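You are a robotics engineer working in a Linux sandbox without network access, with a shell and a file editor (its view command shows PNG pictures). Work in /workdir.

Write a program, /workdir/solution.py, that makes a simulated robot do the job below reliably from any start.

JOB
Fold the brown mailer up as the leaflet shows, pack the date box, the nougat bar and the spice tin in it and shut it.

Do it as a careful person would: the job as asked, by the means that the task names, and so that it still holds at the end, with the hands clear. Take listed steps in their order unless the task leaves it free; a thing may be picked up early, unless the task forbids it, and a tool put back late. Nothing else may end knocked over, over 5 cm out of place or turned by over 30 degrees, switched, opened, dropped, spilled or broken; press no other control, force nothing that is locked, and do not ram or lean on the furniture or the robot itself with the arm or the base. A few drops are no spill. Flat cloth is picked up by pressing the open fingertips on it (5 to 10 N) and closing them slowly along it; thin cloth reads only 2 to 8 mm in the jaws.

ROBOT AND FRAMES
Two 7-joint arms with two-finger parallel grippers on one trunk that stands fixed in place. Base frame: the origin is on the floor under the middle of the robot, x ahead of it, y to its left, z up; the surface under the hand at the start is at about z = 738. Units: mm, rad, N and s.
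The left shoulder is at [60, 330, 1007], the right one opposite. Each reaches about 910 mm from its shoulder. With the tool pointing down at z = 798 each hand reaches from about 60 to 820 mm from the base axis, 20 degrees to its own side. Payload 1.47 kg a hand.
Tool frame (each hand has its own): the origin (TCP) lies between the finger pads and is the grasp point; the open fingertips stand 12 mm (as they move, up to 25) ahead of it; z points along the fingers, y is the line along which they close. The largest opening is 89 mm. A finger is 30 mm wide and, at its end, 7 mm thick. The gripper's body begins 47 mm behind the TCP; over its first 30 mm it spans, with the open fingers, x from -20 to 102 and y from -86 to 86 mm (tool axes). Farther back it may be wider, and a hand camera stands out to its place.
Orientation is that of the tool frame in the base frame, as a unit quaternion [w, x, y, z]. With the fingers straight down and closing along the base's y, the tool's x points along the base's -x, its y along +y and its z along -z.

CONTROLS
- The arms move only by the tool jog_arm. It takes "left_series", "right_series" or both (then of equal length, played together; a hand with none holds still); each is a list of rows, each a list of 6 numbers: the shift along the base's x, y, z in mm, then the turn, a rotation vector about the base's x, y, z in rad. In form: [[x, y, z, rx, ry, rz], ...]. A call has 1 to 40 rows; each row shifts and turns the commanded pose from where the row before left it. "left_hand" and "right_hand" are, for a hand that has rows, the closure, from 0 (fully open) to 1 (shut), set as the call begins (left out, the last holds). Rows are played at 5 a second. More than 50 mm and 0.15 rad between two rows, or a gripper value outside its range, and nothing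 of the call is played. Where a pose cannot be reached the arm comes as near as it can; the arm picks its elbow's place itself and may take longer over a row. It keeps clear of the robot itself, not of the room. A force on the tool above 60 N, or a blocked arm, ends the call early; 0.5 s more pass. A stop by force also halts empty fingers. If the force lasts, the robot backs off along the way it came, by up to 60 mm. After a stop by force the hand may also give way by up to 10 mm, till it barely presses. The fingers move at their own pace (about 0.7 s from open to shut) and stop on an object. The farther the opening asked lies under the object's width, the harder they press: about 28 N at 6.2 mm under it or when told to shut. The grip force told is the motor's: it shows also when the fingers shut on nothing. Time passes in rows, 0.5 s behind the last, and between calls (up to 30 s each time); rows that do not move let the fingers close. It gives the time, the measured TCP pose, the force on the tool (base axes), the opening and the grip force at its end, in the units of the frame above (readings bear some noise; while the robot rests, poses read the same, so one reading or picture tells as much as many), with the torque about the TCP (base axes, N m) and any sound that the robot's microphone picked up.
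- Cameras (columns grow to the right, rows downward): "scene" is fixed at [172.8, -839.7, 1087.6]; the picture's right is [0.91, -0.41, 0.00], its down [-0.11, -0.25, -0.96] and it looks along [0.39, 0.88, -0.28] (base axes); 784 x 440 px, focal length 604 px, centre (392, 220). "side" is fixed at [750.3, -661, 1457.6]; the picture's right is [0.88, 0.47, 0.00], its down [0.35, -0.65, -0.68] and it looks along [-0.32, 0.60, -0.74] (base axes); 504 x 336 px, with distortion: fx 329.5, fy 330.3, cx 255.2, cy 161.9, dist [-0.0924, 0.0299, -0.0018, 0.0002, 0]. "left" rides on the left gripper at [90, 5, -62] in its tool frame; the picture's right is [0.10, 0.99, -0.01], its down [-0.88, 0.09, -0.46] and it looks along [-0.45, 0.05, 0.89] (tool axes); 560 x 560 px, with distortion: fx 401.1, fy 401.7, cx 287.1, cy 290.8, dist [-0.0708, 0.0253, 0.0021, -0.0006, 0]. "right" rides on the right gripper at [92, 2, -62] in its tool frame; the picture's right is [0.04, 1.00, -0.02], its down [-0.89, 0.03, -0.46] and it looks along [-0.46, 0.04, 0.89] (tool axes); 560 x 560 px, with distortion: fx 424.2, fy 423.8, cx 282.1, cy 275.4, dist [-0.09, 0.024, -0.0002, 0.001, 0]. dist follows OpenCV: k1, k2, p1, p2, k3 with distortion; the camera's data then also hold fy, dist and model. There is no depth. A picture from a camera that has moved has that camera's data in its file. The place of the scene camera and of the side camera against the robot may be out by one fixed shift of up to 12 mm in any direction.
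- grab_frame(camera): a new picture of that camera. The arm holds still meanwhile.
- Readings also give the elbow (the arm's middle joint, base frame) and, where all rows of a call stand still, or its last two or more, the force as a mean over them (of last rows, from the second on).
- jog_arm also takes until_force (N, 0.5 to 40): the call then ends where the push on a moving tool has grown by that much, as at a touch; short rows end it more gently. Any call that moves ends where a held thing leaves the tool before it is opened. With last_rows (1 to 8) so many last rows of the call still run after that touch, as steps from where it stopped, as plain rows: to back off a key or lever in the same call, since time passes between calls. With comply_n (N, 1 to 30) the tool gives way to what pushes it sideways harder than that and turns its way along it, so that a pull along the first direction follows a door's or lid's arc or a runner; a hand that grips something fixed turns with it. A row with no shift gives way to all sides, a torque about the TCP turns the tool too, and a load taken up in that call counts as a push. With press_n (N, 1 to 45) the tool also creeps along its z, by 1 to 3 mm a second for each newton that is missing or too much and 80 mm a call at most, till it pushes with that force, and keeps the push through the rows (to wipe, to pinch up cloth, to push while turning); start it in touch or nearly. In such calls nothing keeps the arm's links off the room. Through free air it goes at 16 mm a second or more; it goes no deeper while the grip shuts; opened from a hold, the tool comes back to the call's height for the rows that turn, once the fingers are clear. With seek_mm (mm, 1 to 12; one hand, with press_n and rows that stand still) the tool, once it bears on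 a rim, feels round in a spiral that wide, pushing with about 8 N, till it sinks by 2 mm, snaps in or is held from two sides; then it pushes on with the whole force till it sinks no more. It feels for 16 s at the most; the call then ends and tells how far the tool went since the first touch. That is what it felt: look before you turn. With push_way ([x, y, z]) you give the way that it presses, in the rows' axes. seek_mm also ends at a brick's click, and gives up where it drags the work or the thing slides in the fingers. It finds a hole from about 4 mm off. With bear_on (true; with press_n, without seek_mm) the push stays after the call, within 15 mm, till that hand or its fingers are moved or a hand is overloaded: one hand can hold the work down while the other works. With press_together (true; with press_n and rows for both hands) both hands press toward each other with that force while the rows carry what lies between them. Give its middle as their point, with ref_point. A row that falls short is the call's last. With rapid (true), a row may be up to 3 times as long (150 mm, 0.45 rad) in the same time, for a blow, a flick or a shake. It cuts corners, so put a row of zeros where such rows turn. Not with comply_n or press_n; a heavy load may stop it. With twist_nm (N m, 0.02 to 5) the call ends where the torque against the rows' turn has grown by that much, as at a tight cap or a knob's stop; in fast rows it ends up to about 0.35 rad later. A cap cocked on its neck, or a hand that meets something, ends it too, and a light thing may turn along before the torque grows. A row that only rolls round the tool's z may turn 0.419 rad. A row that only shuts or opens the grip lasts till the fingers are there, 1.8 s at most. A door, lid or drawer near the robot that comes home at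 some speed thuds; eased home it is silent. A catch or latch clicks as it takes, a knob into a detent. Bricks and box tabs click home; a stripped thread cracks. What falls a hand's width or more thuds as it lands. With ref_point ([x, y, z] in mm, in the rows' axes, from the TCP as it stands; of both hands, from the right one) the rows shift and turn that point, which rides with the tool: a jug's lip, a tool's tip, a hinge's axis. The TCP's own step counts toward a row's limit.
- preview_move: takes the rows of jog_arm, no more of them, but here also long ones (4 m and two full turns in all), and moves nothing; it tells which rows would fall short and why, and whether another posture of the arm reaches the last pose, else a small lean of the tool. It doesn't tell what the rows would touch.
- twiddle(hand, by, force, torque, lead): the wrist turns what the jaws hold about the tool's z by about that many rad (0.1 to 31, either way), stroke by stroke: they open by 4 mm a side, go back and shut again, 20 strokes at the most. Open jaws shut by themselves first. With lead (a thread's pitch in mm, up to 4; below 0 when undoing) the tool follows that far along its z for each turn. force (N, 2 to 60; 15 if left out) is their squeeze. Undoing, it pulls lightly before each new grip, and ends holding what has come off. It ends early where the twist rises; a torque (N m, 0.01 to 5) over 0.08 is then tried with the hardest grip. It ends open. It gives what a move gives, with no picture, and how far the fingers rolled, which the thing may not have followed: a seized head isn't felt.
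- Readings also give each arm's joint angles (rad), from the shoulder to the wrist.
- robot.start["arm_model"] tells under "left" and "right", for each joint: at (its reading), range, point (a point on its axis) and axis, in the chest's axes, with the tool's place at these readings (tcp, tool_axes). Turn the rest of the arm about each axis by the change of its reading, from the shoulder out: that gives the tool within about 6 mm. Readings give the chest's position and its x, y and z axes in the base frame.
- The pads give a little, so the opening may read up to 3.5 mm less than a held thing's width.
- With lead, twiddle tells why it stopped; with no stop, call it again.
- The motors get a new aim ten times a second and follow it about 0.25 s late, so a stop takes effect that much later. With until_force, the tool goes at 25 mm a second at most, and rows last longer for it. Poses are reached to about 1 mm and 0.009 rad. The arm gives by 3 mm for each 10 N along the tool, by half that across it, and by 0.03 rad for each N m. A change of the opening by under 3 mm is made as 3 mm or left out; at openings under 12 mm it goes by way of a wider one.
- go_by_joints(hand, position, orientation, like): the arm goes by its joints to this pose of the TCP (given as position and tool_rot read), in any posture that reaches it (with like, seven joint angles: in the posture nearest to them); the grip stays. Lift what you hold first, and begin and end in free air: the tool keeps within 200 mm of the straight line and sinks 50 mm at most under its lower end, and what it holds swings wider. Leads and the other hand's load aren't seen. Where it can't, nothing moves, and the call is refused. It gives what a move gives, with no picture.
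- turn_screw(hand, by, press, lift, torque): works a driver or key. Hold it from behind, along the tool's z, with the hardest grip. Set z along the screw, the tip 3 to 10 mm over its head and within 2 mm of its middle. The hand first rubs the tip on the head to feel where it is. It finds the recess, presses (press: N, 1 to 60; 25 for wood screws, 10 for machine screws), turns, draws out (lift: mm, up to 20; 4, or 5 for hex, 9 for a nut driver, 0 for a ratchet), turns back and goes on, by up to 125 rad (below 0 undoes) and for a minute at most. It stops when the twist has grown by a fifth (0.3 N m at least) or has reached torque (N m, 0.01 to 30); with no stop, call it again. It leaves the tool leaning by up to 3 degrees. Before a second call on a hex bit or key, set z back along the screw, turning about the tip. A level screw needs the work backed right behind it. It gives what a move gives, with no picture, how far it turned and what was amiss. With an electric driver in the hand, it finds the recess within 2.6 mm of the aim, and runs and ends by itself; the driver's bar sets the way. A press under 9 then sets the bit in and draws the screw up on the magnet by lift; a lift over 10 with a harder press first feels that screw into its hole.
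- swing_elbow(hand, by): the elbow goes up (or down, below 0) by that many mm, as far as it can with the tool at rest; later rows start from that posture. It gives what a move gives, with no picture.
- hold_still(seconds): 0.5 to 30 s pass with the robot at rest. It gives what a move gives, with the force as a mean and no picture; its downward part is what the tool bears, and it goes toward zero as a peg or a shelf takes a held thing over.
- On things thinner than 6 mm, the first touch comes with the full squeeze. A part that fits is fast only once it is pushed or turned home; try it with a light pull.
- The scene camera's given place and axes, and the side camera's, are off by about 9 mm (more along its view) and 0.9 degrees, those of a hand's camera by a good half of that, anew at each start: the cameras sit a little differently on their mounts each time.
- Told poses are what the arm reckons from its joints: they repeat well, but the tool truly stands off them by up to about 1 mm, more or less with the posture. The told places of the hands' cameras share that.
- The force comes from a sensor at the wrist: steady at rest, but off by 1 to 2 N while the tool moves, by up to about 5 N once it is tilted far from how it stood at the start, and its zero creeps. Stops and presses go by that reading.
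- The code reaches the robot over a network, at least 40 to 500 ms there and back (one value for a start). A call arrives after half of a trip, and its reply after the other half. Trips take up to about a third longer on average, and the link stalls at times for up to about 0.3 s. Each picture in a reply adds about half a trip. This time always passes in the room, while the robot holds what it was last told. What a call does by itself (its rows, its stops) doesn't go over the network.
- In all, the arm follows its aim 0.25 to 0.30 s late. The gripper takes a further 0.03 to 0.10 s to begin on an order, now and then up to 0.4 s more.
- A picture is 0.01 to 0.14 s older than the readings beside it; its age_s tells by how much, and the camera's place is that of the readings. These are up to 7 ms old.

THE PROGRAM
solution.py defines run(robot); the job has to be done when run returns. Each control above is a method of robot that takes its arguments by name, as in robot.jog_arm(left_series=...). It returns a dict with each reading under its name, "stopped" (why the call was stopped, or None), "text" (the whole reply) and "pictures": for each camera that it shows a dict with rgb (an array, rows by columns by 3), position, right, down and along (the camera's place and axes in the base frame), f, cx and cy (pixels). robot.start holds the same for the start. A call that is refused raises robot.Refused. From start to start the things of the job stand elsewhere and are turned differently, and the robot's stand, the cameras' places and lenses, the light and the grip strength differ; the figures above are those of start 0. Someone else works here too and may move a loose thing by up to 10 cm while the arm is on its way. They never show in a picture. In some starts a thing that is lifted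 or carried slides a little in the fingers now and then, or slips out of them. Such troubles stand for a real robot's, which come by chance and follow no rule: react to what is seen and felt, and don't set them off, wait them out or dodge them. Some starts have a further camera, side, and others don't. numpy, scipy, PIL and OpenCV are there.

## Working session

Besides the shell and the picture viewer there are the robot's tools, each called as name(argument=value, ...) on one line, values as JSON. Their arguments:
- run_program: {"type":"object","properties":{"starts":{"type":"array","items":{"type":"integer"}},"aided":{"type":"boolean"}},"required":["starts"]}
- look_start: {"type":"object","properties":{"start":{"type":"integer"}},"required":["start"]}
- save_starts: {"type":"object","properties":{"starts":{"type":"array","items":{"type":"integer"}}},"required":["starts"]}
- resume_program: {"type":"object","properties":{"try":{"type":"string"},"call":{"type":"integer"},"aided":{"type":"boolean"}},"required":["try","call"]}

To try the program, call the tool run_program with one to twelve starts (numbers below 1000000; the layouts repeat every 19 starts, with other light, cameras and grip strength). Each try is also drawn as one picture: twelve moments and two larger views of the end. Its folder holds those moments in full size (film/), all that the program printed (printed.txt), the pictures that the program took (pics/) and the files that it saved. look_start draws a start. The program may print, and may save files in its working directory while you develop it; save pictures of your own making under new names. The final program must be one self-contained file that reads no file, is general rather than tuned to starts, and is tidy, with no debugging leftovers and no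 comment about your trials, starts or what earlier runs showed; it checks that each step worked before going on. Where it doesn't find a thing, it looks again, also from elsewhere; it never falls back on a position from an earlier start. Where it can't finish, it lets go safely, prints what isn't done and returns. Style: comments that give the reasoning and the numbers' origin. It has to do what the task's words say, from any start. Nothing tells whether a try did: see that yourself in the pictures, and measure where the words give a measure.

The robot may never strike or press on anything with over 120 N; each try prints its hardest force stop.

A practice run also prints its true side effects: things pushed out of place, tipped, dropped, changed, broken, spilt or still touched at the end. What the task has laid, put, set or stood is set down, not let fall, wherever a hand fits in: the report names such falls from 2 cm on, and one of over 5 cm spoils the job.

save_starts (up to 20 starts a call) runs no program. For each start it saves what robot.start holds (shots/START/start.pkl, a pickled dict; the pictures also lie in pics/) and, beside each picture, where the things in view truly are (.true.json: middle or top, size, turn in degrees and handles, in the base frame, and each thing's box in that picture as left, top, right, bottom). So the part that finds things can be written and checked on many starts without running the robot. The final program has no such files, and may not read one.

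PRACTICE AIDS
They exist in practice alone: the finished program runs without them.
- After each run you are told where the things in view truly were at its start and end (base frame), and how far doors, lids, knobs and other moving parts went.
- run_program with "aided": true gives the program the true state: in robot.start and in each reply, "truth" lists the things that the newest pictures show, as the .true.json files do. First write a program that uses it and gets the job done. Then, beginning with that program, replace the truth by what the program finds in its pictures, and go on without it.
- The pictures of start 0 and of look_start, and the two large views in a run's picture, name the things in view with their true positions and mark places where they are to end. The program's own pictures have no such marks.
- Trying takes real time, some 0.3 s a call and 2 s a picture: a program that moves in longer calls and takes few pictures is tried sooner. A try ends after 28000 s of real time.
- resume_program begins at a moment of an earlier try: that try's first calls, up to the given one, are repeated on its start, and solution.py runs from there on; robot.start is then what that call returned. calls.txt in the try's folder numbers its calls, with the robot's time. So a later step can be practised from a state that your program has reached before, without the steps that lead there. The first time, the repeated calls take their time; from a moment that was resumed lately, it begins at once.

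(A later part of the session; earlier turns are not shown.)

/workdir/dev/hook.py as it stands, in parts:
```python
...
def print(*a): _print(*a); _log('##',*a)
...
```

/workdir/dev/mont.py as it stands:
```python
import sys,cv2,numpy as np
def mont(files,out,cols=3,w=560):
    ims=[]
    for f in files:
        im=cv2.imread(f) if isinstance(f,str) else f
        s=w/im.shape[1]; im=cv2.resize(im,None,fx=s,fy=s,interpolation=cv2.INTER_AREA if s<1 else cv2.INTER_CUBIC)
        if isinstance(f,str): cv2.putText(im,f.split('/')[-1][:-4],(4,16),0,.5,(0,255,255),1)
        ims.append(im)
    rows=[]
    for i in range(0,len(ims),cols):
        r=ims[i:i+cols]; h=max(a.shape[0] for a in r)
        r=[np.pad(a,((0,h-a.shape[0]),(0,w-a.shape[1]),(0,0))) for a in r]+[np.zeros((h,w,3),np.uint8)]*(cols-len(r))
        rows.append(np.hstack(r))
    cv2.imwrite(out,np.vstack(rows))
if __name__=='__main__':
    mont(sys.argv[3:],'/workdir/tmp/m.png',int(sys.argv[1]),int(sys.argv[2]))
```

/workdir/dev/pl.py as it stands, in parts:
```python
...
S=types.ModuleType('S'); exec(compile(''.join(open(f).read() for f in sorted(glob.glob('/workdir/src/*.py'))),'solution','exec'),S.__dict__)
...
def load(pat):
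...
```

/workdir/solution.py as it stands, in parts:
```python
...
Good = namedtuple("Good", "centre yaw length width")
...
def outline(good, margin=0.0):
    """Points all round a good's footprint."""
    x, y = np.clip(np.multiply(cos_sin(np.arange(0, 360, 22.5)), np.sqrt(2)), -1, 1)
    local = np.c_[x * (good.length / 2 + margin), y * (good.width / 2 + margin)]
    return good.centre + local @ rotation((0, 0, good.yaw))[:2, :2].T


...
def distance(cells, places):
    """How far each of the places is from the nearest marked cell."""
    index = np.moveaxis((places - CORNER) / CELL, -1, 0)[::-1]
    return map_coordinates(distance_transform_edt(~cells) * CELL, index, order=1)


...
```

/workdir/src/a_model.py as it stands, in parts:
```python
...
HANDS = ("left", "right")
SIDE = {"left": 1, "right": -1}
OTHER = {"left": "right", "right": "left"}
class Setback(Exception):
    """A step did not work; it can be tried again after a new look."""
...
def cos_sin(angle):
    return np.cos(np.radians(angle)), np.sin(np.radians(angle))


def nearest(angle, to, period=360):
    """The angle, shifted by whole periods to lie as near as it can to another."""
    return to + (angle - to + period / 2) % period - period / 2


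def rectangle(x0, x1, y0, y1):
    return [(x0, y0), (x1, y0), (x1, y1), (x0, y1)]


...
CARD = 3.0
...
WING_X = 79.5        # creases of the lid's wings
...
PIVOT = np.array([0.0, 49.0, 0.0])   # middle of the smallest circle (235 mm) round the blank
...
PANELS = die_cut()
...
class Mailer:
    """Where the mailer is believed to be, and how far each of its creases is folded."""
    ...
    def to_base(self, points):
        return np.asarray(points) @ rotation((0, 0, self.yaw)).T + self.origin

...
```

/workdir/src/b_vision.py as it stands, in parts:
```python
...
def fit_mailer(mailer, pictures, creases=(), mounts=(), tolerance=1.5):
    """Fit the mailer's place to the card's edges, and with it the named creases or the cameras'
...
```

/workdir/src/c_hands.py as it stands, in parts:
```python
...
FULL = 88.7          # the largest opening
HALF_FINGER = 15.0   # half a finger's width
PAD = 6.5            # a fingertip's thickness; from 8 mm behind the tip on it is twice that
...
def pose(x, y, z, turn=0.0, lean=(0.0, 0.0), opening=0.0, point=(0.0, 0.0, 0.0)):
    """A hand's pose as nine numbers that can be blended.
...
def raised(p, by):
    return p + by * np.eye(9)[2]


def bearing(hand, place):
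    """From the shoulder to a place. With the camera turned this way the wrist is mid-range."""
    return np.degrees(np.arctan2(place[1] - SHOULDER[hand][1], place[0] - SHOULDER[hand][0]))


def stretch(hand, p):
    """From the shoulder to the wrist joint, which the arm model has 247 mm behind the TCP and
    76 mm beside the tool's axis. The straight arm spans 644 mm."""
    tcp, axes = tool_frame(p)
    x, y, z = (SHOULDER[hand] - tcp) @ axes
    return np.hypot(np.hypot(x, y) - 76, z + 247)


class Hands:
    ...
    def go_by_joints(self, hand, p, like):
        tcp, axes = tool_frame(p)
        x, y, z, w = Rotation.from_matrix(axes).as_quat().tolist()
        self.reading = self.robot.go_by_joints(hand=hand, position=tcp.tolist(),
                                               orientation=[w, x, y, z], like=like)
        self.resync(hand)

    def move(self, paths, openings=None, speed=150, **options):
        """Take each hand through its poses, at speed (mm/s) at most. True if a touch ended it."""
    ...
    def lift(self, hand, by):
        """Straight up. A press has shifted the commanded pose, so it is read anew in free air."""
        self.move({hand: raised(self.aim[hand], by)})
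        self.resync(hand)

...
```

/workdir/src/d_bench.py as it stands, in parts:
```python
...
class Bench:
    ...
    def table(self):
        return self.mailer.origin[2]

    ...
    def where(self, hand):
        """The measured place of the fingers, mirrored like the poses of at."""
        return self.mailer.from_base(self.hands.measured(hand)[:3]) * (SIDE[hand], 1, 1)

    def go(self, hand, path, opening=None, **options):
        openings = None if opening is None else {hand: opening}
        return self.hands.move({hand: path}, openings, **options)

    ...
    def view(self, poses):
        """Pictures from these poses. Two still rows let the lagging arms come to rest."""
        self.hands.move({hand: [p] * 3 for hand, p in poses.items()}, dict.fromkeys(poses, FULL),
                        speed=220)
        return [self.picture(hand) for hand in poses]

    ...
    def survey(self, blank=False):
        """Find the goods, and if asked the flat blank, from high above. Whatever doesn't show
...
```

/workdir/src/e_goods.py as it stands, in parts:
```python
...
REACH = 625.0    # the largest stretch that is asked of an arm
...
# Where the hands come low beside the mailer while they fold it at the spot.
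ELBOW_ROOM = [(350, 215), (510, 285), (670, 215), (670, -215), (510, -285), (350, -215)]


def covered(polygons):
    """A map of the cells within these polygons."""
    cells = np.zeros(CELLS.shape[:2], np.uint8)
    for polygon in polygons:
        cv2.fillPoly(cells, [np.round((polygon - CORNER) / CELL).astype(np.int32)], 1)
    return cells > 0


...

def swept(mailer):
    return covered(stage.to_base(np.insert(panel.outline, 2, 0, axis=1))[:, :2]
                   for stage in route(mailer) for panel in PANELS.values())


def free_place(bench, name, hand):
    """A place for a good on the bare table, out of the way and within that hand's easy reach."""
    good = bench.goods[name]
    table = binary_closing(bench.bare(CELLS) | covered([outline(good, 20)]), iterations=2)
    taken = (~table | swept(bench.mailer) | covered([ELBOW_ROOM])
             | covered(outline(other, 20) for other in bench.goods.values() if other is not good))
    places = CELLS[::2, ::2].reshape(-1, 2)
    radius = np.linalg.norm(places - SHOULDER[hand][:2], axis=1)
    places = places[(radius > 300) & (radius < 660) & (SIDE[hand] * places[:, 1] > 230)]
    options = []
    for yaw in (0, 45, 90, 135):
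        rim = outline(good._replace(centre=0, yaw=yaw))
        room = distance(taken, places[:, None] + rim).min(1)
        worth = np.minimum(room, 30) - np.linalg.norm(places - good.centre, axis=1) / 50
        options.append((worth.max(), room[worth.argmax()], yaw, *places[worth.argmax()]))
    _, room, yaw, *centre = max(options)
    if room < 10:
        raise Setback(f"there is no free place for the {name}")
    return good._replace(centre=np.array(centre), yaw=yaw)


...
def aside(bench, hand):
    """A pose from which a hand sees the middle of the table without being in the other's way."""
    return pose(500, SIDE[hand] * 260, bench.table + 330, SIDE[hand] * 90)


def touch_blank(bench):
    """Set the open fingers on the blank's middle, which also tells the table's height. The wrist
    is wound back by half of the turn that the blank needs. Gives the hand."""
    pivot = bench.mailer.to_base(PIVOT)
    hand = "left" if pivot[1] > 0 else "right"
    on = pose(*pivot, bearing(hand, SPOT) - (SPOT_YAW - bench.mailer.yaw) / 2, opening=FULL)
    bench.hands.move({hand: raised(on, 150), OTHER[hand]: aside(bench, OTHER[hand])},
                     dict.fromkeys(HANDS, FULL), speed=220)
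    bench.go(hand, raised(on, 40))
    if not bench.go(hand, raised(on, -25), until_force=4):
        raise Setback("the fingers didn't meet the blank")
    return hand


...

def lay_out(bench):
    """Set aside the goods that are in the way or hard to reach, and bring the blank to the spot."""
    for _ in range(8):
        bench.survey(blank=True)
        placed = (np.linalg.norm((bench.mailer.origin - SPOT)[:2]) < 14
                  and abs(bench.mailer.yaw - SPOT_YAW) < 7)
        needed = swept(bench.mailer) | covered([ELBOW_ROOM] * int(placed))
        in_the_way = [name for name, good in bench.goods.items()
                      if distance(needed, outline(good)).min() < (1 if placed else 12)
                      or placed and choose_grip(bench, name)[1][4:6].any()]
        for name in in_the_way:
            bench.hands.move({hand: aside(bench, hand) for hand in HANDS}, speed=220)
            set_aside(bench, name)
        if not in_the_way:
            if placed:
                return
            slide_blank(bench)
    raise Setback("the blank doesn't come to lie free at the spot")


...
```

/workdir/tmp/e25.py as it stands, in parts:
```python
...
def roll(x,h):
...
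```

```bash
cd /workdir; cat src/f_fold.py; cat dev/mk dev/hook.py dev/pl.py
```

```text
# ---------------------------------------------------------------------------------------------
# Front wall, back wall and ears

def hold_down(bench, hand, x):
    """Pin the blank with the open fingertips. The hand leans outward to leave the middle free."""
    bench.go(hand, [bench.at(hand, x, 3, z, 90, (22, 0), 78, (HALF_FINGER, 0, 0))
                    for z in (100, 30, 18, 7)], 78)
    bench.hands.bear_down(hand, 35)


def release(bench, hand):
    bench.hands.lift(hand, 60)
    bench.rest(*HANDS)


def level_beside(bench, down):
    """Lower the right hand to the pose down. Gives the height at which its fingertips are sure
    to meet the card's edge: just into the table, or lower where the card overhangs the table."""
    if bench.go("right", down, speed=15, until_force=3):
        return bench.where("right")[2] - 0.8
    return -6.0


def pry_front(bench):
    def finger(y, z):
        return bench.at("right", -18, y, z, 90, point=(0, -PAD, 0))

    bench.go("right", [finger(-125, z) for z in (120, 30, 8)], 0)
    low = level_beside(bench, finger(-124, -5))
    # The arm yields by 0.75 mm for each newton, so aiming 10 mm into the edge pushes with 13 N.
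    into = 10 + 1.5 * bench.tries
    bench.go("right", [finger(-122, low), finger(into - WALL_Y - WALL, low)], speed=20)
    arc = [(cos_sin(angle), np.interp(angle, [25, 60], [into, 2])) for angle in range(5, 66, 5)]
    bench.go("right", [finger(push - WALL_Y - WALL * c, low + 56 * s) for (c, s), push in arc]
             + [finger(-105, 42), finger(-122, 40), finger(-125, 90)])


def pry_lid(bench):
    """The lid is taken at the tuck flap's side edge, where no crease can buckle under the push."""
    def finger(x, angle, low):
        c, s = cos_sin(angle)
        return bench.at("right", x, WALL_Y + 183 * c, low + 183 * s, 90,
                        point=(-HALF_FINGER, 0, 0))

    bench.go("right", [bench.at("right", 130, 20, 100, 90), finger(84, 0, 40), finger(84, 0, 8)], 0)
    low = level_beside(bench, finger(84, 0, -6))
    into = 69 - 1.5 * bench.tries
    bench.go("right", [finger(82, 0, low), finger(into, 0, low)], speed=15)
    bench.go("right", [finger(into, angle, low) for angle in (*range(3, 52, 3), 42, 33, 25)]
             + [finger(90, 22, low), finger(130, 30, low)])


def lift_walls(bench):
    """No finger fits under flat card. But a pad that is pushed hard against the card's edge takes
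    the edge up with it by friction, and the crease keeps enough of that bend for a finger."""
    creases = {"front": (0, 60), "back": (0, 40)}
    hold_down(bench, "left", 64)
    folds = bench.look("right", creases)
    if folds["front"] < 15:
        pry_front(bench)
    if folds["back"] < 7:
        pry_lid(bench)
    folds = bench.look("right", creases)
    release(bench, "left")
    if folds["front"] < 15 or folds["back"] < 7:
        raise Setback("the card's edge slid off the finger")


def sweep_front(bench, to):
    """The finger's smooth narrow side pushes; the camera is turned away from the leaflet."""
    def finger(y, z):
        return bench.at("right", -30, y, z, -180, point=(HALF_FINGER, 0, 0))

    def behind(angle):
        c, s = cos_sin(angle)
        return finger(-WALL_Y - (WALL if angle < 90 else 42) * c - 1.5 * s, 1.5 + 42 * s - 1.5 * c)

    bench.go("right", [finger(-122, 130), finger(-122, 40), finger(-122, 10)], 0)
    bench.go("right", [behind(angle) for angle in np.linspace(20, to, 15)])
    bench.hands.wait(15)
    bench.go("right", [behind(angle) for angle in range(115, 54, -15)] + [finger(-110, 130)])


def sweep_back(bench, to):
    """The finger goes under the tuck flap's edge, raises the lid and slides down to the wall."""
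    def finger(y, z, lean=0.0, depth=0.0):
        return bench.at("right", -30, y, z, 0, (0, lean), point=(HALF_FINGER, 0, -depth))

    def behind(angle):
        c, s = cos_sin(angle)
        radius = np.interp(angle, [50, 70, 90, 120], [219, 200, 195, 48])
        return finger(WALL_Y + radius * c + 1.5 * s, 1.5 + radius * s - 1.5 * c,
                      np.interp(angle, [15, 35, 55, 105, 130], [28, 38, 55, 55, 45]),
                      np.interp(angle, [50, 70], [20, 0]))

    bench.go("right", [bench.at("right", 200, 60, 200), bench.at("right", 170, 295, 130),
                       finger(300, 90, 20), finger(295, 36, 20, 20), finger(278, 36, 26, 20)], 0)
    bench.go("right", [behind(angle) for angle in np.linspace(10, to, 25)])
    bench.hands.wait(15)
    bench.go("right", [behind(angle) for angle in range(125, 59, -5)]
             + [bench.at("right", 190, 160, 170, 0, (0, 20)), bench.at("right", 220, 0, 200)])


def fold_walls(bench):
    """Bent to 130 degrees and held, a wall stays at about 75. Any farther, and its flat ears
    would strike the side flaps."""
    creases = {"front": (0, 100), "back": (0, 100)}
    hold_down(bench, "left", 185)
    folds = bench.look("right", creases)
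    if folds["front"] < 62:
        sweep_front(bench, 131)
        bench.mailer.folds["front"] = 75
    if folds["back"] < 62:
        sweep_back(bench, 130)
        bench.mailer.folds["back"] = 75
    folds = bench.look("right", creases)
    release(bench, "left")
    if min(folds["front"], folds["back"]) < 62:
        raise Setback("a wall doesn't stay up")


def sweep_ear(bench, hand, end):
    """Swing the front (end -1) or back (1) ear in to 150 degrees, from where it returns to 90.
    Behind the back ear the hand leans outward and then forward, to pass the lid's wing."""
    def finger(x, inward, z, angle=0):
        lean = np.interp(angle, [25, 80], [47, 0]), np.interp(angle, [40, 120], [0, -10])
        return bench.at(hand, x, end * (WALL_Y - inward), z,
                        end * np.interp(angle, [30, 90, 130, 150], [0, 50, 50, 30]),
                        lean if end > 0 else (0, 0))

    def behind(angle, radius):
        c, s = cos_sin(angle)
        off = HALF_FINGER + CARD / 2
        return finger(EAR_X + radius * c + off * s, radius * s - off * c,
                      np.interp(angle, [120, 150], [21, 13]), angle)

    bench.go(hand, [finger(175, -56, 80), finger(165, -56, 21), finger(129, -56, 21)], 0)
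    bench.go(hand, [behind(angle, np.interp(angle, [0, 90, 150], [43, 46, 40]))
                    for angle in range(-5, 156, 10)])
    bench.hands.wait(8)
    bench.go(hand, [behind(angle, 36) for angle in range(135, 59, -15)] + [finger(170, 0, 30)])


def fold_ears(bench, hand):
    ears = {f"{hand} front ear": -1, f"{hand} back ear": 1}
    creases = {"front": (50, 100), "back": (50, 100), **dict.fromkeys(ears, (0, 100))}
    hold_down(bench, OTHER[hand], 185)
    folds = bench.look(hand, creases)
    for ear, end in ears.items():
        if folds[ear] < 45:
            sweep_ear(bench, hand, end)
            bench.mailer.folds[ear] = 90
    bench.rest(hand)
    folds = bench.look(hand, creases)
    release(bench, OTHER[hand])
    if min(folds[ear] for ear in ears) < 45:
        raise Setback("an ear still sticks out")


# ---------------------------------------------------------------------------------------------
# Side walls

def astride(bench, hand, x, z, opening, y=-4.0, lean=(0.0, 0.0)):
    """A pose with one finger inside a side wall and one outside."""
    return bench.at(hand, x, y, z, 0, lean, opening)


def draw_ears(bench, hand):
    """While the walls lean outward, their ears point upward. Two fingertips that run down the
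    ears' sloping edges press them onto the bottom, and that draws both walls upright."""
    def fingers(z, opening):
        return bench.at(hand, EAR_X, 0, z, 90, opening=opening)

    bench.go(hand, [bench.at(hand, 170, -20, 130, 90), fingers(100, 56), fingers(80, 56)], 56)
    bench.go(hand, fingers(58, 56), speed=30)
    for opening, z in ((44, 54), (32, 50.5), (22, 47), (12, 44)):
        bench.go(hand, fingers(z, opening), opening)
    bench.mailer.folds.update({name: 90 for name in PANELS
                               if name in ("front", "back") or name.endswith("ear")})


def pinch_ears(bench, hand):
    """The tips of both ears meet in the middle of the side, so one pinch holds both walls up."""
    fingers = partial(astride, bench, hand, EAR_X, y=0, lean=(0, -4))
    bench.go(hand, [astride(bench, hand, 170, 130, 40, -15), fingers(110, 40, y=-8),
                    fingers(30, 40)], 40)
    bench.go(hand, [fingers(30, 16)] * 2 + [fingers(5, 16)], 16, speed=60)
    bench.go(hand, [fingers(5, CARD)] * 2, 0)


def pinch_wall(bench, hand):
    bench.go(hand, [astride(bench, hand, EAR_X, z, 30) for z in (80, 72, 72, 9)], 30)
    bench.hands.grip(hand, 0)


def unpinch(bench, hand):
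    bench.go(hand, [raised(bench.hands.aim[hand], 5)] * 2, 20)
    bench.hands.lift(hand, 120)


def flap_finger(bench, hand, x, z, lean, level=0.0):
    """Shut fingers against a side flap: the narrow side of the tips while they lie nearly level
    under it (level 1), the inner finger's back once it stands (level 0)."""
    return bench.at(hand, x, -8, z, -90 * level, (lean, 0),
                    point=(HALF_FINGER * level, PAD * (1 - level), 0))


def under_flap(bench, hand, angle):
    c, s = cos_sin(angle)
    return flap_finger(bench, hand, SIDE_X + 104 * c, 104 * s, np.interp(angle, [50, 90], [55, 30]),
                       np.interp(angle, [50, 90], [1, 0]))


def raise_outer_wall(bench, hand):
    """The other hand, which holds the far side, tips the mailer by 9 degrees. That lifts the
    flap's end by 45 mm, so that the fingers get under it."""
    holder = OTHER[hand]
    level = bench.hands.aim[holder]
    outward = (bench.at(holder, 1, 0, 0) - bench.at(holder, 0, 0, 0))[:2]
    bench.go(hand, [bench.at(hand, 230, -8, 140, 0, (20, 0)), flap_finger(bench, hand, 232, 60, 55, 1),
                    flap_finger(bench, hand, 228, 29, 55, 1)], 0)
    if bench.mailer.folds[f"{hand} outer"] < 30:
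        bench.go(holder, level + np.r_[outward, 1, 0, 9 * outward, 0, 0, 0])
    bench.go(hand, under_flap(bench, hand, 16))
    bench.hands.move({hand: under_flap(bench, hand, 30), holder: level})
    bench.hands.bear_down(holder, 15)
    bench.go(hand, [under_flap(bench, hand, angle) for angle in range(40, 91, 10)])


def roll_inner_wall(bench, hand):
    """Roll the standing flap over the ears, and pinch it until its tabs are in their slots."""
    def over(angle):
        c, s = cos_sin(angle)
        radius = np.interp(angle, [100, 170], [45, 38])
        return flap_finger(bench, hand, 88 + radius * c, RIM + radius * s,
                           np.interp(angle, [100, 160], [30, 0]))

    fingers = partial(astride, bench, hand)
    clicks = bench.hands.clicks
    bench.go(hand, [over(angle) for angle in range(100, 176, 15)])
    bench.go(hand, fingers(84, 63, 60, -8), 60, speed=75)
    bench.go(hand, fingers(83, 42, 60, -8), speed=25, until_force=15)
    for inner, opening, z in ((50, 44, 36), (58, 36, 20), (61, 33, 8)):
        bench.go(hand, fingers(inner + opening / 2, z, opening), opening, speed=40)
    for _ in range(3):
        bench.go(hand, [fingers(x, 8, 20) for x in (80, 83, 85, 86, EAR_X, EAR_X)], 0)
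        # Three layers of card are 10 mm thick. While the tabs drag on the bottom the jaws stay
        # wider than that, and rocking the hand frees them.
        for _ in range(3):
            if bench.hands.opening(hand) >= 11:
                bench.go(hand, [fingers(EAR_X, 9, 20, lean=(6, 0))] * 2 + [fingers(EAR_X, 8, 20)])
        bench.hands.grip(hand, 24)
        bench.go(hand, fingers(EAR_X, 72, 20))
        bench.go(hand, [fingers(86, 72, 0), fingers(86, 67, 0)], 0)
        bench.go(hand, fingers(86, 52, 0), speed=10, until_force=18)
        bench.go(hand, fingers(EAR_X, 72, 0))
        if bench.hands.clicks >= clicks + 2:
            bench.mailer.folds.update({f"{hand} {part}": 90 for part in ("outer", "top", "inner")})
            return
        bench.go(hand, [fingers(80, z, 36) for z in (72, 72, 8)], 36, speed=60)
    raise Setback("the side wall's tabs didn't click home")


def fold_side_walls(bench):
    """Both outer walls go up, then both inner walls are rolled in. Until the first of them is
    locked, one hand or the other keeps front and back wall upright by the ears."""
    bench.look("left")
    if bench.mailer.folds["right inner"] < 90:
        draw_ears(bench, "left")
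        pinch_ears(bench, "right")
        bench.hands.lift("left", 80)
        bench.look("left", views=(BESIDE,))
        raise_outer_wall(bench, "left")
        bench.go("left", [under_flap(bench, "left", angle) for angle in range(80, 29, -10)]
                 + [flap_finger(bench, "left", 230, 70, 55, 1), bench.at("left", *REST)])
        bench.mailer.folds["left outer"] = 40
        pinch_ears(bench, "left")
        unpinch(bench, "right")
        bench.look("right", {"left outer": (0, 90), "right outer": (0, 90)}, (BESIDE,))
        raise_outer_wall(bench, "right")
        roll_inner_wall(bench, "right")
    pinch_wall(bench, "right")
    unpinch(bench, "left")
    bench.look("left", {"left outer": (0, 90)}, (BESIDE,))
    raise_outer_wall(bench, "left")
    roll_inner_wall(bench, "left")
    unpinch(bench, "right")
    bench.rest(*HANDS)


# ---------------------------------------------------------------------------------------------
# The lid's flaps

def hold_front(bench, hand):
    """Hold the box down by its front wall, where the hand is clear of the lid's flaps."""
    bench.go(hand, [bench.at(hand, 170, -70, 130, 60)]
             + [bench.at(hand, x, -WALL_Y, z, 90, (28, 0)) for x, z in ((55, 85), (46, 33))], 30)
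    bench.hands.grip(hand, 0)
    bench.hands.bear_down(hand, 20)


def release_front(bench, hand):
    bench.go(hand, [raised(bench.hands.aim[hand], 8)] * 2, 30)
    bench.hands.lift(hand, 50)
    bench.go(hand, bench.at(hand, 200, -WALL_Y, 130, 90, (28, 0)))
    bench.rest(*HANDS)


def on_tuck(bench, hand, lid, tuck, away=0.0):
    """The pose that pinches the tuck flap from the side, with these angles of the two creases."""
    flap = rotation((lid + tuck, 0, 0))
    crease = np.array([0, WALL_Y, HINGE_Z]) + rotation((lid, 0, 0)) @ (0, 0, LID)
    turn, lean = turn_and_lean(flap @ tool_frame(pose(0, 0, 0, 180, (62, 0)))[1], 220)
    return bench.at(hand, *(crease + flap @ (42 + away, 0, 29 + away / 2)), turn - 270, lean)


def bend_tuck(bench, hand):
    """Pinched and turned to 125 degrees, the tuck flap stays at about 73."""
    fingers = partial(on_tuck, bench, hand)
    bench.go(hand, [bench.at(hand, 200, 0, 200, -40, (30, 0)), fingers(0, 0, 70), fingers(0, 0)], 40)
    bench.hands.grip(hand, 0)
    bench.go(hand, [fingers(-12 * part, 125 * part) for part in np.linspace(0.1, 1, 10)])
    bench.hands.wait(8)
    bench.go(hand, [fingers(12 * part - 12, 125 - 50 * part) for part in np.linspace(0.2, 1, 5)])
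    bench.hands.grip(hand, 20)
    bench.go(hand, fingers(0, 75, 85))
    bench.mailer.folds["tuck"] = 73


def bend_wing(bench, hand):
    """A level hand sweeps the wing forward and in. Then one finger reaches behind the lid and the
    jaws squeeze the wing against it to 150 degrees, from where it returns to 90."""
    def finger(out, forward, opening=0.0):
        return bench.at(hand, WING_X + out, WALL_Y - forward, 135, -90, (80, 0), opening,
                        (HALF_FINGER, -opening / 2, 0))

    def behind(angle, radius):
        # At first the wing's edge bears on the thick part of the finger, later on its tip.
        c, s = cos_sin(angle)
        thick = np.interp(angle, [30, 50], [1, 0])
        return finger(radius * c + 1.5 * s - 8.5 * thick,
                      radius * s - 1.5 * c - np.interp(angle, [80, 100], [PAD, -PAD]) - PAD * thick
                      + np.interp(angle, [0, 20, 90], [0, 7, 0]))

    bench.go(hand, [bench.at(hand, 230, -50, 140, 0, (20, 0)), finger(110, 0), finger(70, -28),
                    finger(30, -28)], 0)
    bench.go(hand, [behind(angle, np.interp(angle, [30, 50, 80, 100], [40, 36, 40, 30]))
                    for angle in range(0, 136, 15)], speed=40)
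    bench.go(hand, [behind(110, 32), finger(30, 36)], speed=60)
    bench.go(hand, [finger(30, 36, 56)] * 2, 56)
    bench.go(hand, [finger(10, 36, 56), finger(-12, 35, 56), finger(-30, 27, 56)], speed=40)
    gap = CARD + 30 * np.tan(np.radians(180 - 153))
    bench.go(hand, [finger(-30, 27, 36)] * 2, 36)
    bench.go(hand, [finger(-30, gap - CARD / 2, gap)] * 2, gap)
    bench.hands.wait(8)
    bench.go(hand, [finger(-30, 26, 36)] * 2, 36)
    bench.go(hand, [finger(-15, 30, 36), finger(10, 30, 36)], speed=50)
    bench.go(hand, finger(80, 30, 36))
    bench.mailer.folds[f"{hand} wing"] = 90


def lean_lid(bench, hand):
    """The lid has to lean back by some 35 degrees for a hand with the date box to get past it."""
    fingers = partial(on_tuck, bench, hand)
    bench.go(hand, [fingers(0, 72, away) for away in (85, 50, 0)], 20)
    bench.hands.grip(hand, 0)
    bench.go(hand, [fingers(lid, 75) for lid in np.linspace(-10, -70, 7)])
    bench.hands.wait(5)
    bench.go(hand, [fingers(-55, 75), fingers(-40, 75)])
    bench.hands.grip(hand, 20)
    bench.go(hand, fingers(-40, 75, 100))
    bench.mailer.folds["lid"] = -37


def fold_lid_flaps(bench, hand):
    """The left hand bends the tuck flap and its wing; the right one its wing, and leans the lid."""
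    creases = {"lid": (-50, 10), "tuck": (0, 100), f"{hand} wing": (0, 110)}
    bench.look(hand, creases, (BESIDE,))
    hold_front(bench, OTHER[hand])
    bench.look(hand, creases, (BESIDE,))
    if hand == "left":
        bend_tuck(bench, hand)
    bend_wing(bench, hand)
    if hand == "right":
        lean_lid(bench, hand)
    bench.go(hand, bench.at(hand, 230, -30, 160, -10, (20, 0)))
    bench.look(hand, creases, (BESIDE,))
    release_front(bench, OTHER[hand])

#!/usr/bin/env python3
"""mk [final] | mk [first=N] [last=N] [tries=N] [run=026_start3] [extra=file]"""
import sys,glob,json,os
os.chdir('/workdir'); s=''.join(open(f).read() for f in sorted(glob.glob('src/*.py')))
if sys.argv[1:]!=['final']:
    o=dict(a.split('=') for a in sys.argv[1:]); d={k:int(v) for k,v in o.items() if k in('first','last','tries')}
    if 'run' in o: d.update(json.load(open(glob.glob('runs/'+o['run']+'*')[0]+'/states.json'))[o['first']]); print('resume at call',d['call'])
    s+='\n_DEV=%r\n'%d+open('dev/hook.py').read()
    if 'extra' in o: s+=open(o['extra']).read()
open('solution.py','w').write(s); compile(s,'solution.py','exec')


# ======================= development hook (not part of the final program) =======================
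import pickle as _pk, sys as _sys, json as _js, time as _tm
_LOG=open('log.txt','w',buffering=1); _print=print
def _log(*a): _print(*a,file=_LOG)
def print(*a): _print(*a); _log('##',*a)
_f=lambda v,d=0:'['+' '.join('%.*f'%(d,a) for a in v)+']'
_AB=lambda n:''.join(w[0] for w in n.split()).upper()
_TN={'front':'front wall','back':'back wall','lid':'lid','tuck':'tuck flap'}
for _h in HANDS:
    for _a,_b in (('front ear',)*2,('back ear',)*2,('wing','lid wing'),('outer','outer wall'),('top','wall top'),('inner','inner wall')): _TN[f'{_h} {_a}']=f'{OTHER[_h]} {_b}'
class _Stop(BaseException): pass
class _Proxy:
    def __init__(s,r): s.r=r; s.start=r.start; s.Refused=r.Refused; s.n=_DEV.get('call',0); s.b=None; s.T={}; s.pics=[]
    def __getattr__(s,name):
        def call(**kw):
            s.n+=1; r=getattr(s.r,name)(**kw)
            fr=_sys._getframe(1); who=[]
            while fr:
                if fr.f_code.co_name not in('play','move','go','call','run','_run','<listcomp>','_step','_go','_look2','_look','_survey','view','picture'): who.append('%s:%d'%(fr.f_code.co_name,fr.f_lineno))
                fr=fr.f_back
            who=who[0] if who[0].split(':')[0] not in ('grip','lift','bear_down','wait','rest','look') else who[1]+'/'+who[0].split(':')[0]
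            if name=='grab_frame':
                for t in r.get('truth') or []: s.T[t['name']]=t
                d=r['pictures'][kw['camera']]
                if d is not None:
                    s.pics.append(dict(n=s.n,who=who,cam=kw['camera'],data={k:v for k,v in d.items() if k!='rgb'},truth=r.get('truth'),state=_state(s.b),reading={k:v for k,v in s.b.hands.reading.items() if k not in('pictures','arm_model','truth')}))
                    _pk.dump(s.pics,open('pics.pkl','wb'))
                return r
            H=s.b.hands; old=H.reading; H.reading=r
            hs=[h for h in HANDS if h+'_series' in kw or kw.get('hand')==h] or HANDS
            ex=[l for l in r['text'].split('\n') if not l.startswith(('left_','right_','chest','time_s')) and 'joints allow' not in l]
            ex=' | '.join(ex).replace("the force on the tool changed by as much as was asked; the commanded pose now lies on the row's line, as far along as the tool got",'touch').replace('out of reach, approached as far as the arm can','OOR').replace('; the commanded pose is now the measured one','')
            def tip(h):
                p=H.measured(h); t,R=tool_frame(p); return s.b.mailer.from_base(t+R[:,2]*tip_reach(np.clip(H.opening(h),0,FULL)))
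            _log(' %d %s t%.0f'%(s.n,who,r['time_s']),*[h[0].upper()+_f(tip(h),1)+'F'+_f(H.force(h)@rotation((0,0,s.b.mailer.yaw)))+'w%.1f/%.0f'%(H.opening(h),r[h+'_finger_force']) for h in hs],ex[:260]); H.reading=old
            return r
        return call
def _state(b): return dict(origin=b.mailer.origin.tolist(),yaw=float(b.mailer.yaw),folds={k:float(v) for k,v in b.mailer.folds.items()},mounts={h:b.mounts[h].tolist() for h in HANDS},goods={k:g and [np.asarray(g.centre).tolist(),*map(float,g[1:])] for k,g in b.goods.items()})
def _truepose(T):
    A=[];B=[]
    for n,p in (('front wall',(0,-56.5)),('back wall',(0,56.5)),('left outer wall',(-90.7,0)),('right outer wall',(90.7,0))):
        if 'brown mailer '+n in T: A.append(p); B.append(T['brown mailer '+n]['pivot'][:2])
    if 'brown mailer' in T: A.append((0,0)); B.append(T['brown mailer']['centre'][:2])
    if len(A)<2: return None
    a=np.array(A)@[1,1j]; b=np.array(B)@[1,1j]; r=np.vdot(a-a.mean(),b-b.mean()); r/=abs(r); o=b.mean()-r*a.mean()
    return o.real,o.imag,nearest(np.degrees(np.angle(r)),90)
def _report(b,tag):
    T=b.robot.T; m=b.mailer; tp=_truepose(T)
    fo=[(n,v,T.get('brown mailer '+_TN.get(n,'-'),{}).get('now')) for n,v in m.folds.items()]
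    _log('@%d'%b.robot.n,tag,_f([*m.origin,m.yaw],1),'err'+_f(np.r_[m.origin[:2],m.yaw]-tp,1) if tp else '','sh'+_f(_SH,2),' '.join('%s=%.0f%s'%(_AB(n),v,'' if t is None else '(%.0f)'%t) for n,v,t in fo if (abs(v)>2 or abs(t or 0)>2) and not(v==90 and abs((t or 90)-90)<4))); _SH.clear()
_SH=[]; _fit=fit_mailer
def fit_mailer(*a,**k): r=_fit(*a,**k); _SH.append(r); return r
_fg=find_good
def find_good(name,*a,**k):
    g=_fg(name,*a,**k); t=_P.T.get(name)
    _log('@%d'%_P.n,name,g and _f([*g.centre,*g[1:]]),'err'+_f([*(g.centre-t['centre'][:2]),nearest(g.yaw-t['yaw'],0,180)*(name!='spice tin'),g.length-t['size'][0],g.width-t['size'][1]],1) if g and t else ''); return g
_l=Bench.look
def _look(s,*a,**k):
    s.robot.T={}
    try: return _l(s,*a,**k)
    finally: _report(s,'look')
Bench.look=_look; _s=Bench.survey
def _survey(s,*a,**k):
    s.robot.T={}
    try: return _s(s,*a,**k)
    finally: _report(s,'survey')
Bench.survey=_survey; _i=Bench.__init__
def _init(s,robot):
    _i(s,robot); robot.b=s; S=_DEV.get('state')
    if S:
        s.mailer=Mailer(S['origin'],S['yaw']); s.mailer.folds.update(S['folds'])
        for h in HANDS: s.mounts[h][:]=S['mounts'][h]
        s.goods={k:g and Good(np.array(g[0]),*g[1:]) for k,g in S['goods'].items()}
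Bench.__init__=_init; _run=run; _STATES={}
def _step(i,task,f,b):
    if b.tries>=_DEV.get('tries',9): raise _Stop
    if not b.tries: _STATES[i]=dict(call=b.robot.n,state=_state(b)); _js.dump(_STATES,open('states.json','w'))
    _log('== %d %s (try %d) call %d t%.0f'%(i,task,b.tries,b.robot.n,b.hands.reading['time_s'])); f(b)
    if f is calibrate: _report(b,'calib '+' '.join(_f(m,1) for m in b.mounts.values()))
def run(robot):
    global _P; _P=_Proxy(robot); t0=_tm.time()
    STEPS[:]=[(t,partial(_step,i,t,f)) for i,(t,f) in enumerate(STEPS)][_DEV.get('first',0):_DEV.get('last',99)+1]
    try: _run(_P)
    except _Stop: _log('## dev stop')
    _log('## end t%.0f real %.0f cpu %.0f'%(_P.b.hands.reading['time_s'],_tm.time()-t0,_tm.process_time()))
"""load pictures of a run"""
import pickle,glob,cv2,numpy as np,sys,types
S=types.ModuleType('S'); exec(compile(''.join(open(f).read() for f in sorted(glob.glob('/workdir/src/*.py'))),'solution','exec'),S.__dict__)
from mont import mont
def load(pat):
    out=[]
    for d in sorted(glob.glob('/workdir/runs/'+pat)):
        try: L=pickle.load(open(d+'/pics.pkl','rb'))
        except Exception: continue
        fs=sorted(glob.glob(d+'/pics/*.png'),key=lambda f:int(f.split('/')[-1].split('_')[0]))[-len(L):]
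        for e,f in zip(L,fs):
            assert f.endswith(e['cam']+'.png'),(f,e['cam']); e['file']=f; e['run']=d.split('/')[-1]; e['T']={t['name']:t for t in e['truth'] or []}; out.append(e)
    return out
def img(e): return cv2.imread(e['file'])
def pic(e,mount=None): return S.Picture(dict(e['data'],rgb=img(e)[...,::-1]),np.array(e['state']['mounts'][e['cam']]) if mount is None else mount)
def mailer(e): m=S.Mailer(e['state']['origin'],e['state']['yaw']); m.folds.update(e['state']['folds']); return m
def tag(e,im=None):
    im=img(e) if im is None else im; cv2.putText(im,'%s #%d %s'%(e['run'],e['n'],e['who'].split(':')[0]),(4,22),0,.7,(0,255,255),2); return im
if __name__=='__main__':
    L=load(sys.argv[1]); ns=sys.argv[4:]
    mont([tag(e) for e in L if not ns or str(e['n']) in ns or any(not n.isdigit() and n in e['who'] for n in ns)],'/workdir/tmp/m.png',int(sys.argv[2]),int(sys.argv[3]))
```

```bash
cd /workdir; python - <<'E'
import re
s=open('src/e_goods.py').read()
a=s.index('def swept(mailer):'); b=s.index('def free_place')
s=s[:a]+'''def swept(mailer):
    """The cells that the blank, or a finger in one of its nooks, passes on that way."""
    shapes = [panel.outline for panel in PANELS.values()]
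    shapes += [nook + np.sign(nook) * np.array(rectangle(0, 44, 0, 44)) for nook in NOOKS]
    return covered(stage.to_base(np.insert(shape, 2, 0, axis=1))[:, :2]
                   for stage in route(mailer) for shape in shapes)


'''+s[b:]
s=s.replace('''(510, -285), (350, -215)]
''','''(510, -285), (350, -215)]
# Inner corners of the blank's outline: beside the front ears, the back ears and the tuck flap.
NOOKS = [np.array([sign * x, y]) for x, y in ((140, -58.5), (140, 58.5), (WING_X, 217.5))
         for sign in (1, -1)]
''')
a=s.index('def touch_blank(bench):'); b=s.index('def lay_out')
s=s[:a]+'''def in_nook(mailer, nook, turn=0, gap=0.0, z=0.0):
    """Shut fingertips in a nook of the blank, turned against it by some quarter turns."""
    half = np.roll([HALF_FINGER, PAD], turn // 90)
    return pose(*mailer.to_base(np.r_[nook + np.sign(nook) * (half + gap), z]), mailer.yaw + turn)


def next_stroke(mailer):
    """The two opposite nooks by which the hands take the blank farthest along its route, and
    that part of the route. The hands stay side by side, to within 50 degrees."""
    options = []
    for nooks in product(NOOKS, NOOKS):
        stages, longest = [], 0
        for stage in route(mailer) if all(nooks[0] * nooks[1] < 0) else ():
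            left, right = (in_nook(stage, nook, gap=14) for nook in nooks)
            needed = max(stretch("left", left), stretch("right", right))
            if needed > REACH or abs(np.degrees(np.arctan2(*(left - right)[:2]))) > 50:
                break
            stages, longest = stages + [stage], max(longest, needed)
        options.append((len(stages) - longest / 1000, dict(zip(HANDS, nooks)), stages))
    _, nooks, stages = max(options, key=lambda option: option[0])
    if len(stages) < 2:
        raise Setback("the blank is out of reach")
    return nooks, stages


def slide_blank(bench):
    """A fingertip in each of two opposite nooks cages the blank, so it follows the hands however
    well it slides on the table."""
    def fingers(hand, mailer, gap, z):
        middle = (stages[0].yaw + stages[-1].yaw) / 2
        return in_nook(mailer, nooks[hand], 90 * round((SIDE[hand] * 35 - middle) / 90), gap, z)

    nooks, stages = next_stroke(bench.mailer)
    pictures = bench.view({hand: fingers(hand, bench.mailer, 14, 130) for hand in HANDS})
    if fit_mailer(bench.mailer, pictures, tolerance=8) < 0.4:
        return   # it was moved meanwhile, and the next survey tells where to
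    bench.hands.move({hand: [fingers(hand, bench.mailer, 14, z) for z in (60, 30, 8)]
                      for hand in HANDS}, dict.fromkeys(HANDS, 0))
    # Where the nook lies beyond the table's edge, the finger meets nothing.
    level = {hand: bench.where(hand)[2] + 0.8
             if bench.go(hand, fingers(hand, bench.mailer, 14, -5), speed=15, until_force=3) else 0
             for hand in HANDS}
    if max(level.values()) < 8:
        bench.hands.move({hand: [fingers(hand, bench.mailer, gap, level[hand]) for gap in (14, 0)]
                          for hand in HANDS}, speed=30)
        bench.hands.move({hand: [fingers(hand, stage, 0, level[hand]) for stage in stages]
                          + [fingers(hand, stages[-1], gap, level[hand]) for gap in (0, 3, 6)]
                          for hand in HANDS}, speed=90)
    bench.hands.move({hand: raised(bench.hands.aim[hand], 100) for hand in HANDS})


def feel_height(bench):
    """Set the open fingers on the blank's middle, to learn how high the table is."""
    pivot = bench.mailer.to_base(PIVOT)
    hand = "left" if pivot[1] > 0 else "right"
    on = pose(*pivot, SIDE[hand] * 90, opening=FULL)
    bench.hands.move({hand: raised(on, 150), OTHER[hand]: aside(bench, OTHER[hand])},
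                     dict.fromkeys(HANDS, FULL), speed=220)
    bench.go(hand, raised(on, 35))
    if not bench.go(hand, raised(on, -25), until_force=4):
        raise Setback("the fingers didn't meet the blank")
    bench.mailer.origin[2] += bench.where(hand)[2] - CARD
    bench.hands.lift(hand, 120)


def find_things(bench):
    """Bring the arms into a known posture, find the things and feel the table's height."""
    for hand in sorted(HANDS, key=lambda hand: SIDE[hand] * bench.hands.aim[hand][1]):
        # Elbow up and the wrist in the middle of its range.
        bench.hands.go_by_joints(hand, pose(520, SIDE[hand] * 330, bench.table + 340),
                                 [0, -0.05, 0, 1.75, 0, 1.45, 0])
    bench.survey(blank=True)
    feel_height(bench)


'''+s[b:]
open('src/e_goods.py','w').write(s)
E
python - <<'E'
import pickle
T=pickle.load(open('/workdir/tmp/truth.pkl','rb'))
print(type(T), list(T)[:3] if isinstance(T,dict) else len(T))
t=T[0]
print([k for k in t if not k.startswith('brown mailer ')])
for k in t:
    if not k.startswith('brown mailer '): print(k,{a:b for a,b in t[k].items() if a not in('box',)})
E
grep -h "touch_blank\|level_beside" runs/02[67]*/log.txt | grep touch | cut -c1-150 | head -20
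```

```text
<class 'dict'> [0, 1, 2]
['brown mailer', 'date box', 'nougat bar', 'spice tin']
brown mailer {'name': 'brown mailer', 'centre': [526.0, -83.0, 740.0], 'size': [181.0, 113.0, 3.0], 'yaw': 13.0, 'tilt': 0, 'foot_top_z': [738.0, 741.0]}
date box {'name': 'date box', 'centre': [646.0, 200.0, 747.0], 'size': [115.0, 46.0, 18.0], 'yaw': -87.0, 'tilt': 0, 'foot_top_z': [738.0, 756.0]}
nougat bar {'name': 'nougat bar', 'centre': [544.0, -395.0, 747.0], 'size': [90.0, 30.0, 18.0], 'yaw': -104.0, 'tilt': 0, 'foot_top_z': [738.0, 756.0]}
spice tin {'name': 'spice tin', 'centre': [423.0, -280.0, 748.0], 'size': [50.0, 50.0, 18.0], 'yaw': 29.0, 'tilt': 0, 'foot_top_z': [738.0, 757.0]}
 9 touch_blank:825 t20 L[47.1 336.8 340.9]F[-0 0 0]w88.7/0 R[0.3 49.4 150.6]F[-0 0 0]w88.7/0 
 10 touch_blank:827 t21 R[-0.1 49.4 39.6]F[-0 -0 -0]w88.7/0 
 11 touch_blank:828 t23 R[0.0 49.1 3.5]F[-1 0 1]w88.7/0 stopped in row 2 (right hand): touch
 9 touch_blank:825 t22 L[271.9 58.9 341.1]F[-0 0 0]w88.7/0 R[-0.2 49.6 151.0]F[-0 -0 0]w88.7/0 
 10 touch_blank:827 t24 R[-0.1 49.5 40.7]F[0 0 0]w88.7/0 
 11 touch_blank:828 t26 R[-0.6 49.6 1.9]F[-1 -0 1]w88.7/0 stopped in row 3 (right hand): touch
 19 touch_blank:825 t43 L[272.9 59.5 340.9]F[-0 0 0]w88.7/0 R[-0.1 49.7 149.8]F[0 0 0]w88.7/0 
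 20 touch_blank:827 t45 R[0.2 49.6 39.6]F[0 0 -0]w88.7/0 
 21 touch_blank:828 t48 R[-0.0 49.7 2.7]F[-0 -0 0]w88.7/0 stopped in row 3 (right hand): touch
 31 touch_blank:825 t68 L[272.9 58.6 340.5]F[0 0 1]w88.7/0 R[0.6 48.4 148.5]F[0 -0 0]w88.7/0 
 32 touch_blank:827 t70 R[0.2 48.4 38.7]F[0 -0 0]w88.7/0 
 33 touch_blank:828 t73 R[-0.5 47.9 3.1]F[-0 -1 1]w88.7/0 stopped in row 2 (right hand): touch
 43 touch_blank:825 t94 L[274.3 57.5 340.2]F[0 -0 0]w88.7/0 R[-0.4 49.4 150.7]F[1 -0 -0]w88.7/0 
 44 touch_blank:827 t95 R[-0.6 49.3 39.8]F[-0 0 0]w88.7/0 
 45 touch_blank:828 t98 R[-0.5 49.2 3.0]F[-0 -0 0]w88.7/0 stopped in row 3 (right hand): touch
 55 touch_blank:825 t119 L[274.8 56.4 339.6]F[1 -0 0]w88.7/0 R[-0.5 50.3 151.3]F[0 0 0]w88.7/0 
 56 touch_blank:827 t121 R[-0.2 50.2 41.0]F[0 0 0]w88.7/0 
 57 touch_blank:828 t123 R[-0.3 50.5 3.1]F[-1 -0 1]w88.7/0 stopped in row 3 (right hand): touch
 67 touch_blank:825 t144 L[275.4 55.9 339.2]F[0 -0 1]w88.7/0 R[0.4 49.0 148.9]F[-1 0 -0]w88.7/0 
 68 touch_blank:827 t146 R[0.5 49.5 39.2]F[-0 0 -0]w88.7/0 
```

```bash
cd /workdir/dev; cat > ../tmp/t1.py <<'E'
import sys; sys.path.insert(0,'/workdir/dev')
from pl import *
T=pickle.load(open('/workdir/tmp/truth.pkl','rb'))
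for k in range(19):
    t=T[k]['brown mailer']; m=S.Mailer([*t['centre'][:2],t['foot_top_z'][0]],S.nearest(t['yaw'],90)); out=[]
    goods={n:S.Good(np.array(T[k][n]['centre'][:2]),T[k][n]['yaw'],*T[k][n]['size'][:2]) for n in S.GOODS if n in T[k]}
    need=S.swept(m); way=[n[0] for n,g in goods.items() if S.distance(need,S.outline(g)).min()<12]
    way2=[n[0] for n,g in goods.items() if S.distance(S.covered([S.ELBOW_ROOM]),S.outline(g)).min()<1 and n[0] not in way]
    head='%2d %4.0f %4.0f %4.0f %-3s %-2s'%(k,*m.origin[:2],m.yaw,''.join(way),''.join(way2))
    for i in range(5):
        if np.linalg.norm((m.origin-S.SPOT)[:2])<14 and abs(m.yaw-90)<7: break
        try: nooks,st=S.next_stroke(m)
        except S.Setback as e: out.append(str(e)); break
        mid=(st[0].yaw+st[-1].yaw)/2; cx=[];w=[];fx=[]
        for h in S.HANDS:
            for s in st:
                p=S.in_nook(s,nooks[h],90*round((S.SIDE[h]*35-mid)/90),14); cx.append(p[0]+112*S.cos_sin(p[3])[0]); w.append(abs(p[3]-S.bearing(h,p))); fx.append(p[0])
        out.append('[%d ->%.0f cam%.0f w%.0f x%.0f-%.0f]'%(len(st),st[-1].yaw,max(cx),max(w),min(fx),max(fx))); m=st[-1]
    print(head,*out)
E
python ../tmp/t1.py
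```

```text
 0  526  -83   13 ds     [23 ->90 cam710 w136 x272-598]
 1  469  206  -30 s      [27 ->8 cam758 w127 x333-647] [20 ->90 cam710 w136 x272-598]
 2  453 -156  -68 s      [27 ->6 cam754 w123 x341-644] [20 ->90 cam710 w136 x272-598]
 3  509  -17   79     ns [6 ->90 cam710 w27 x423-598]
 4  518   61  258 s   n  [22 ->199 cam686 w114 x321-580] [8 ->174 cam754 w35 x333-642] [20 ->90 cam710 w136 x272-598]
 5  557 -170  107 n      [19 ->90 cam710 w48 x422-598]
 6  457 -199  256 n      [34 ->173 cam781 w125 x338-672] [20 ->90 cam710 w136 x272-598]
 7  487   98  193 s      [11 ->173 cam755 w36 x331-644] [20 ->90 cam710 w136 x272-598]
 8  482 -111  -39 s      [17 ->6 cam753 w123 x342-642] [20 ->90 cam710 w136 x272-598]
 9  534   62  212 s      [17 ->173 cam756 w125 x338-644] [20 ->90 cam710 w136 x272-598]
10  449  -32  169 n      [24 ->90 cam710 w136 x272-598]
11  479   86  262 ns     [27 ->174 cam820 w124 x339-709] [20 ->90 cam710 w136 x272-598]
12  449  134  -53 ds     [26 ->6 cam754 w123 x340-643] [20 ->90 cam710 w136 x272-598]
13  600  165  168     s  [30 ->90 cam766 w136 x272-657]
14  456  -60   12 s      [20 ->90 cam710 w136 x272-598]
15  510  -46  -64 d      [23 ->6 cam788 w122 x342-688] [20 ->90 cam710 w136 x272-598]
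16  548 -117   22 d      [23 ->90 cam710 w136 x272-598]
17  603   -1  118     s  [15 ->90 cam710 w136 x272-605]
18  476  -28  -84     n  [25 ->5 cam822 w122 x343-711] [20 ->90 cam710 w136 x272-598]
```

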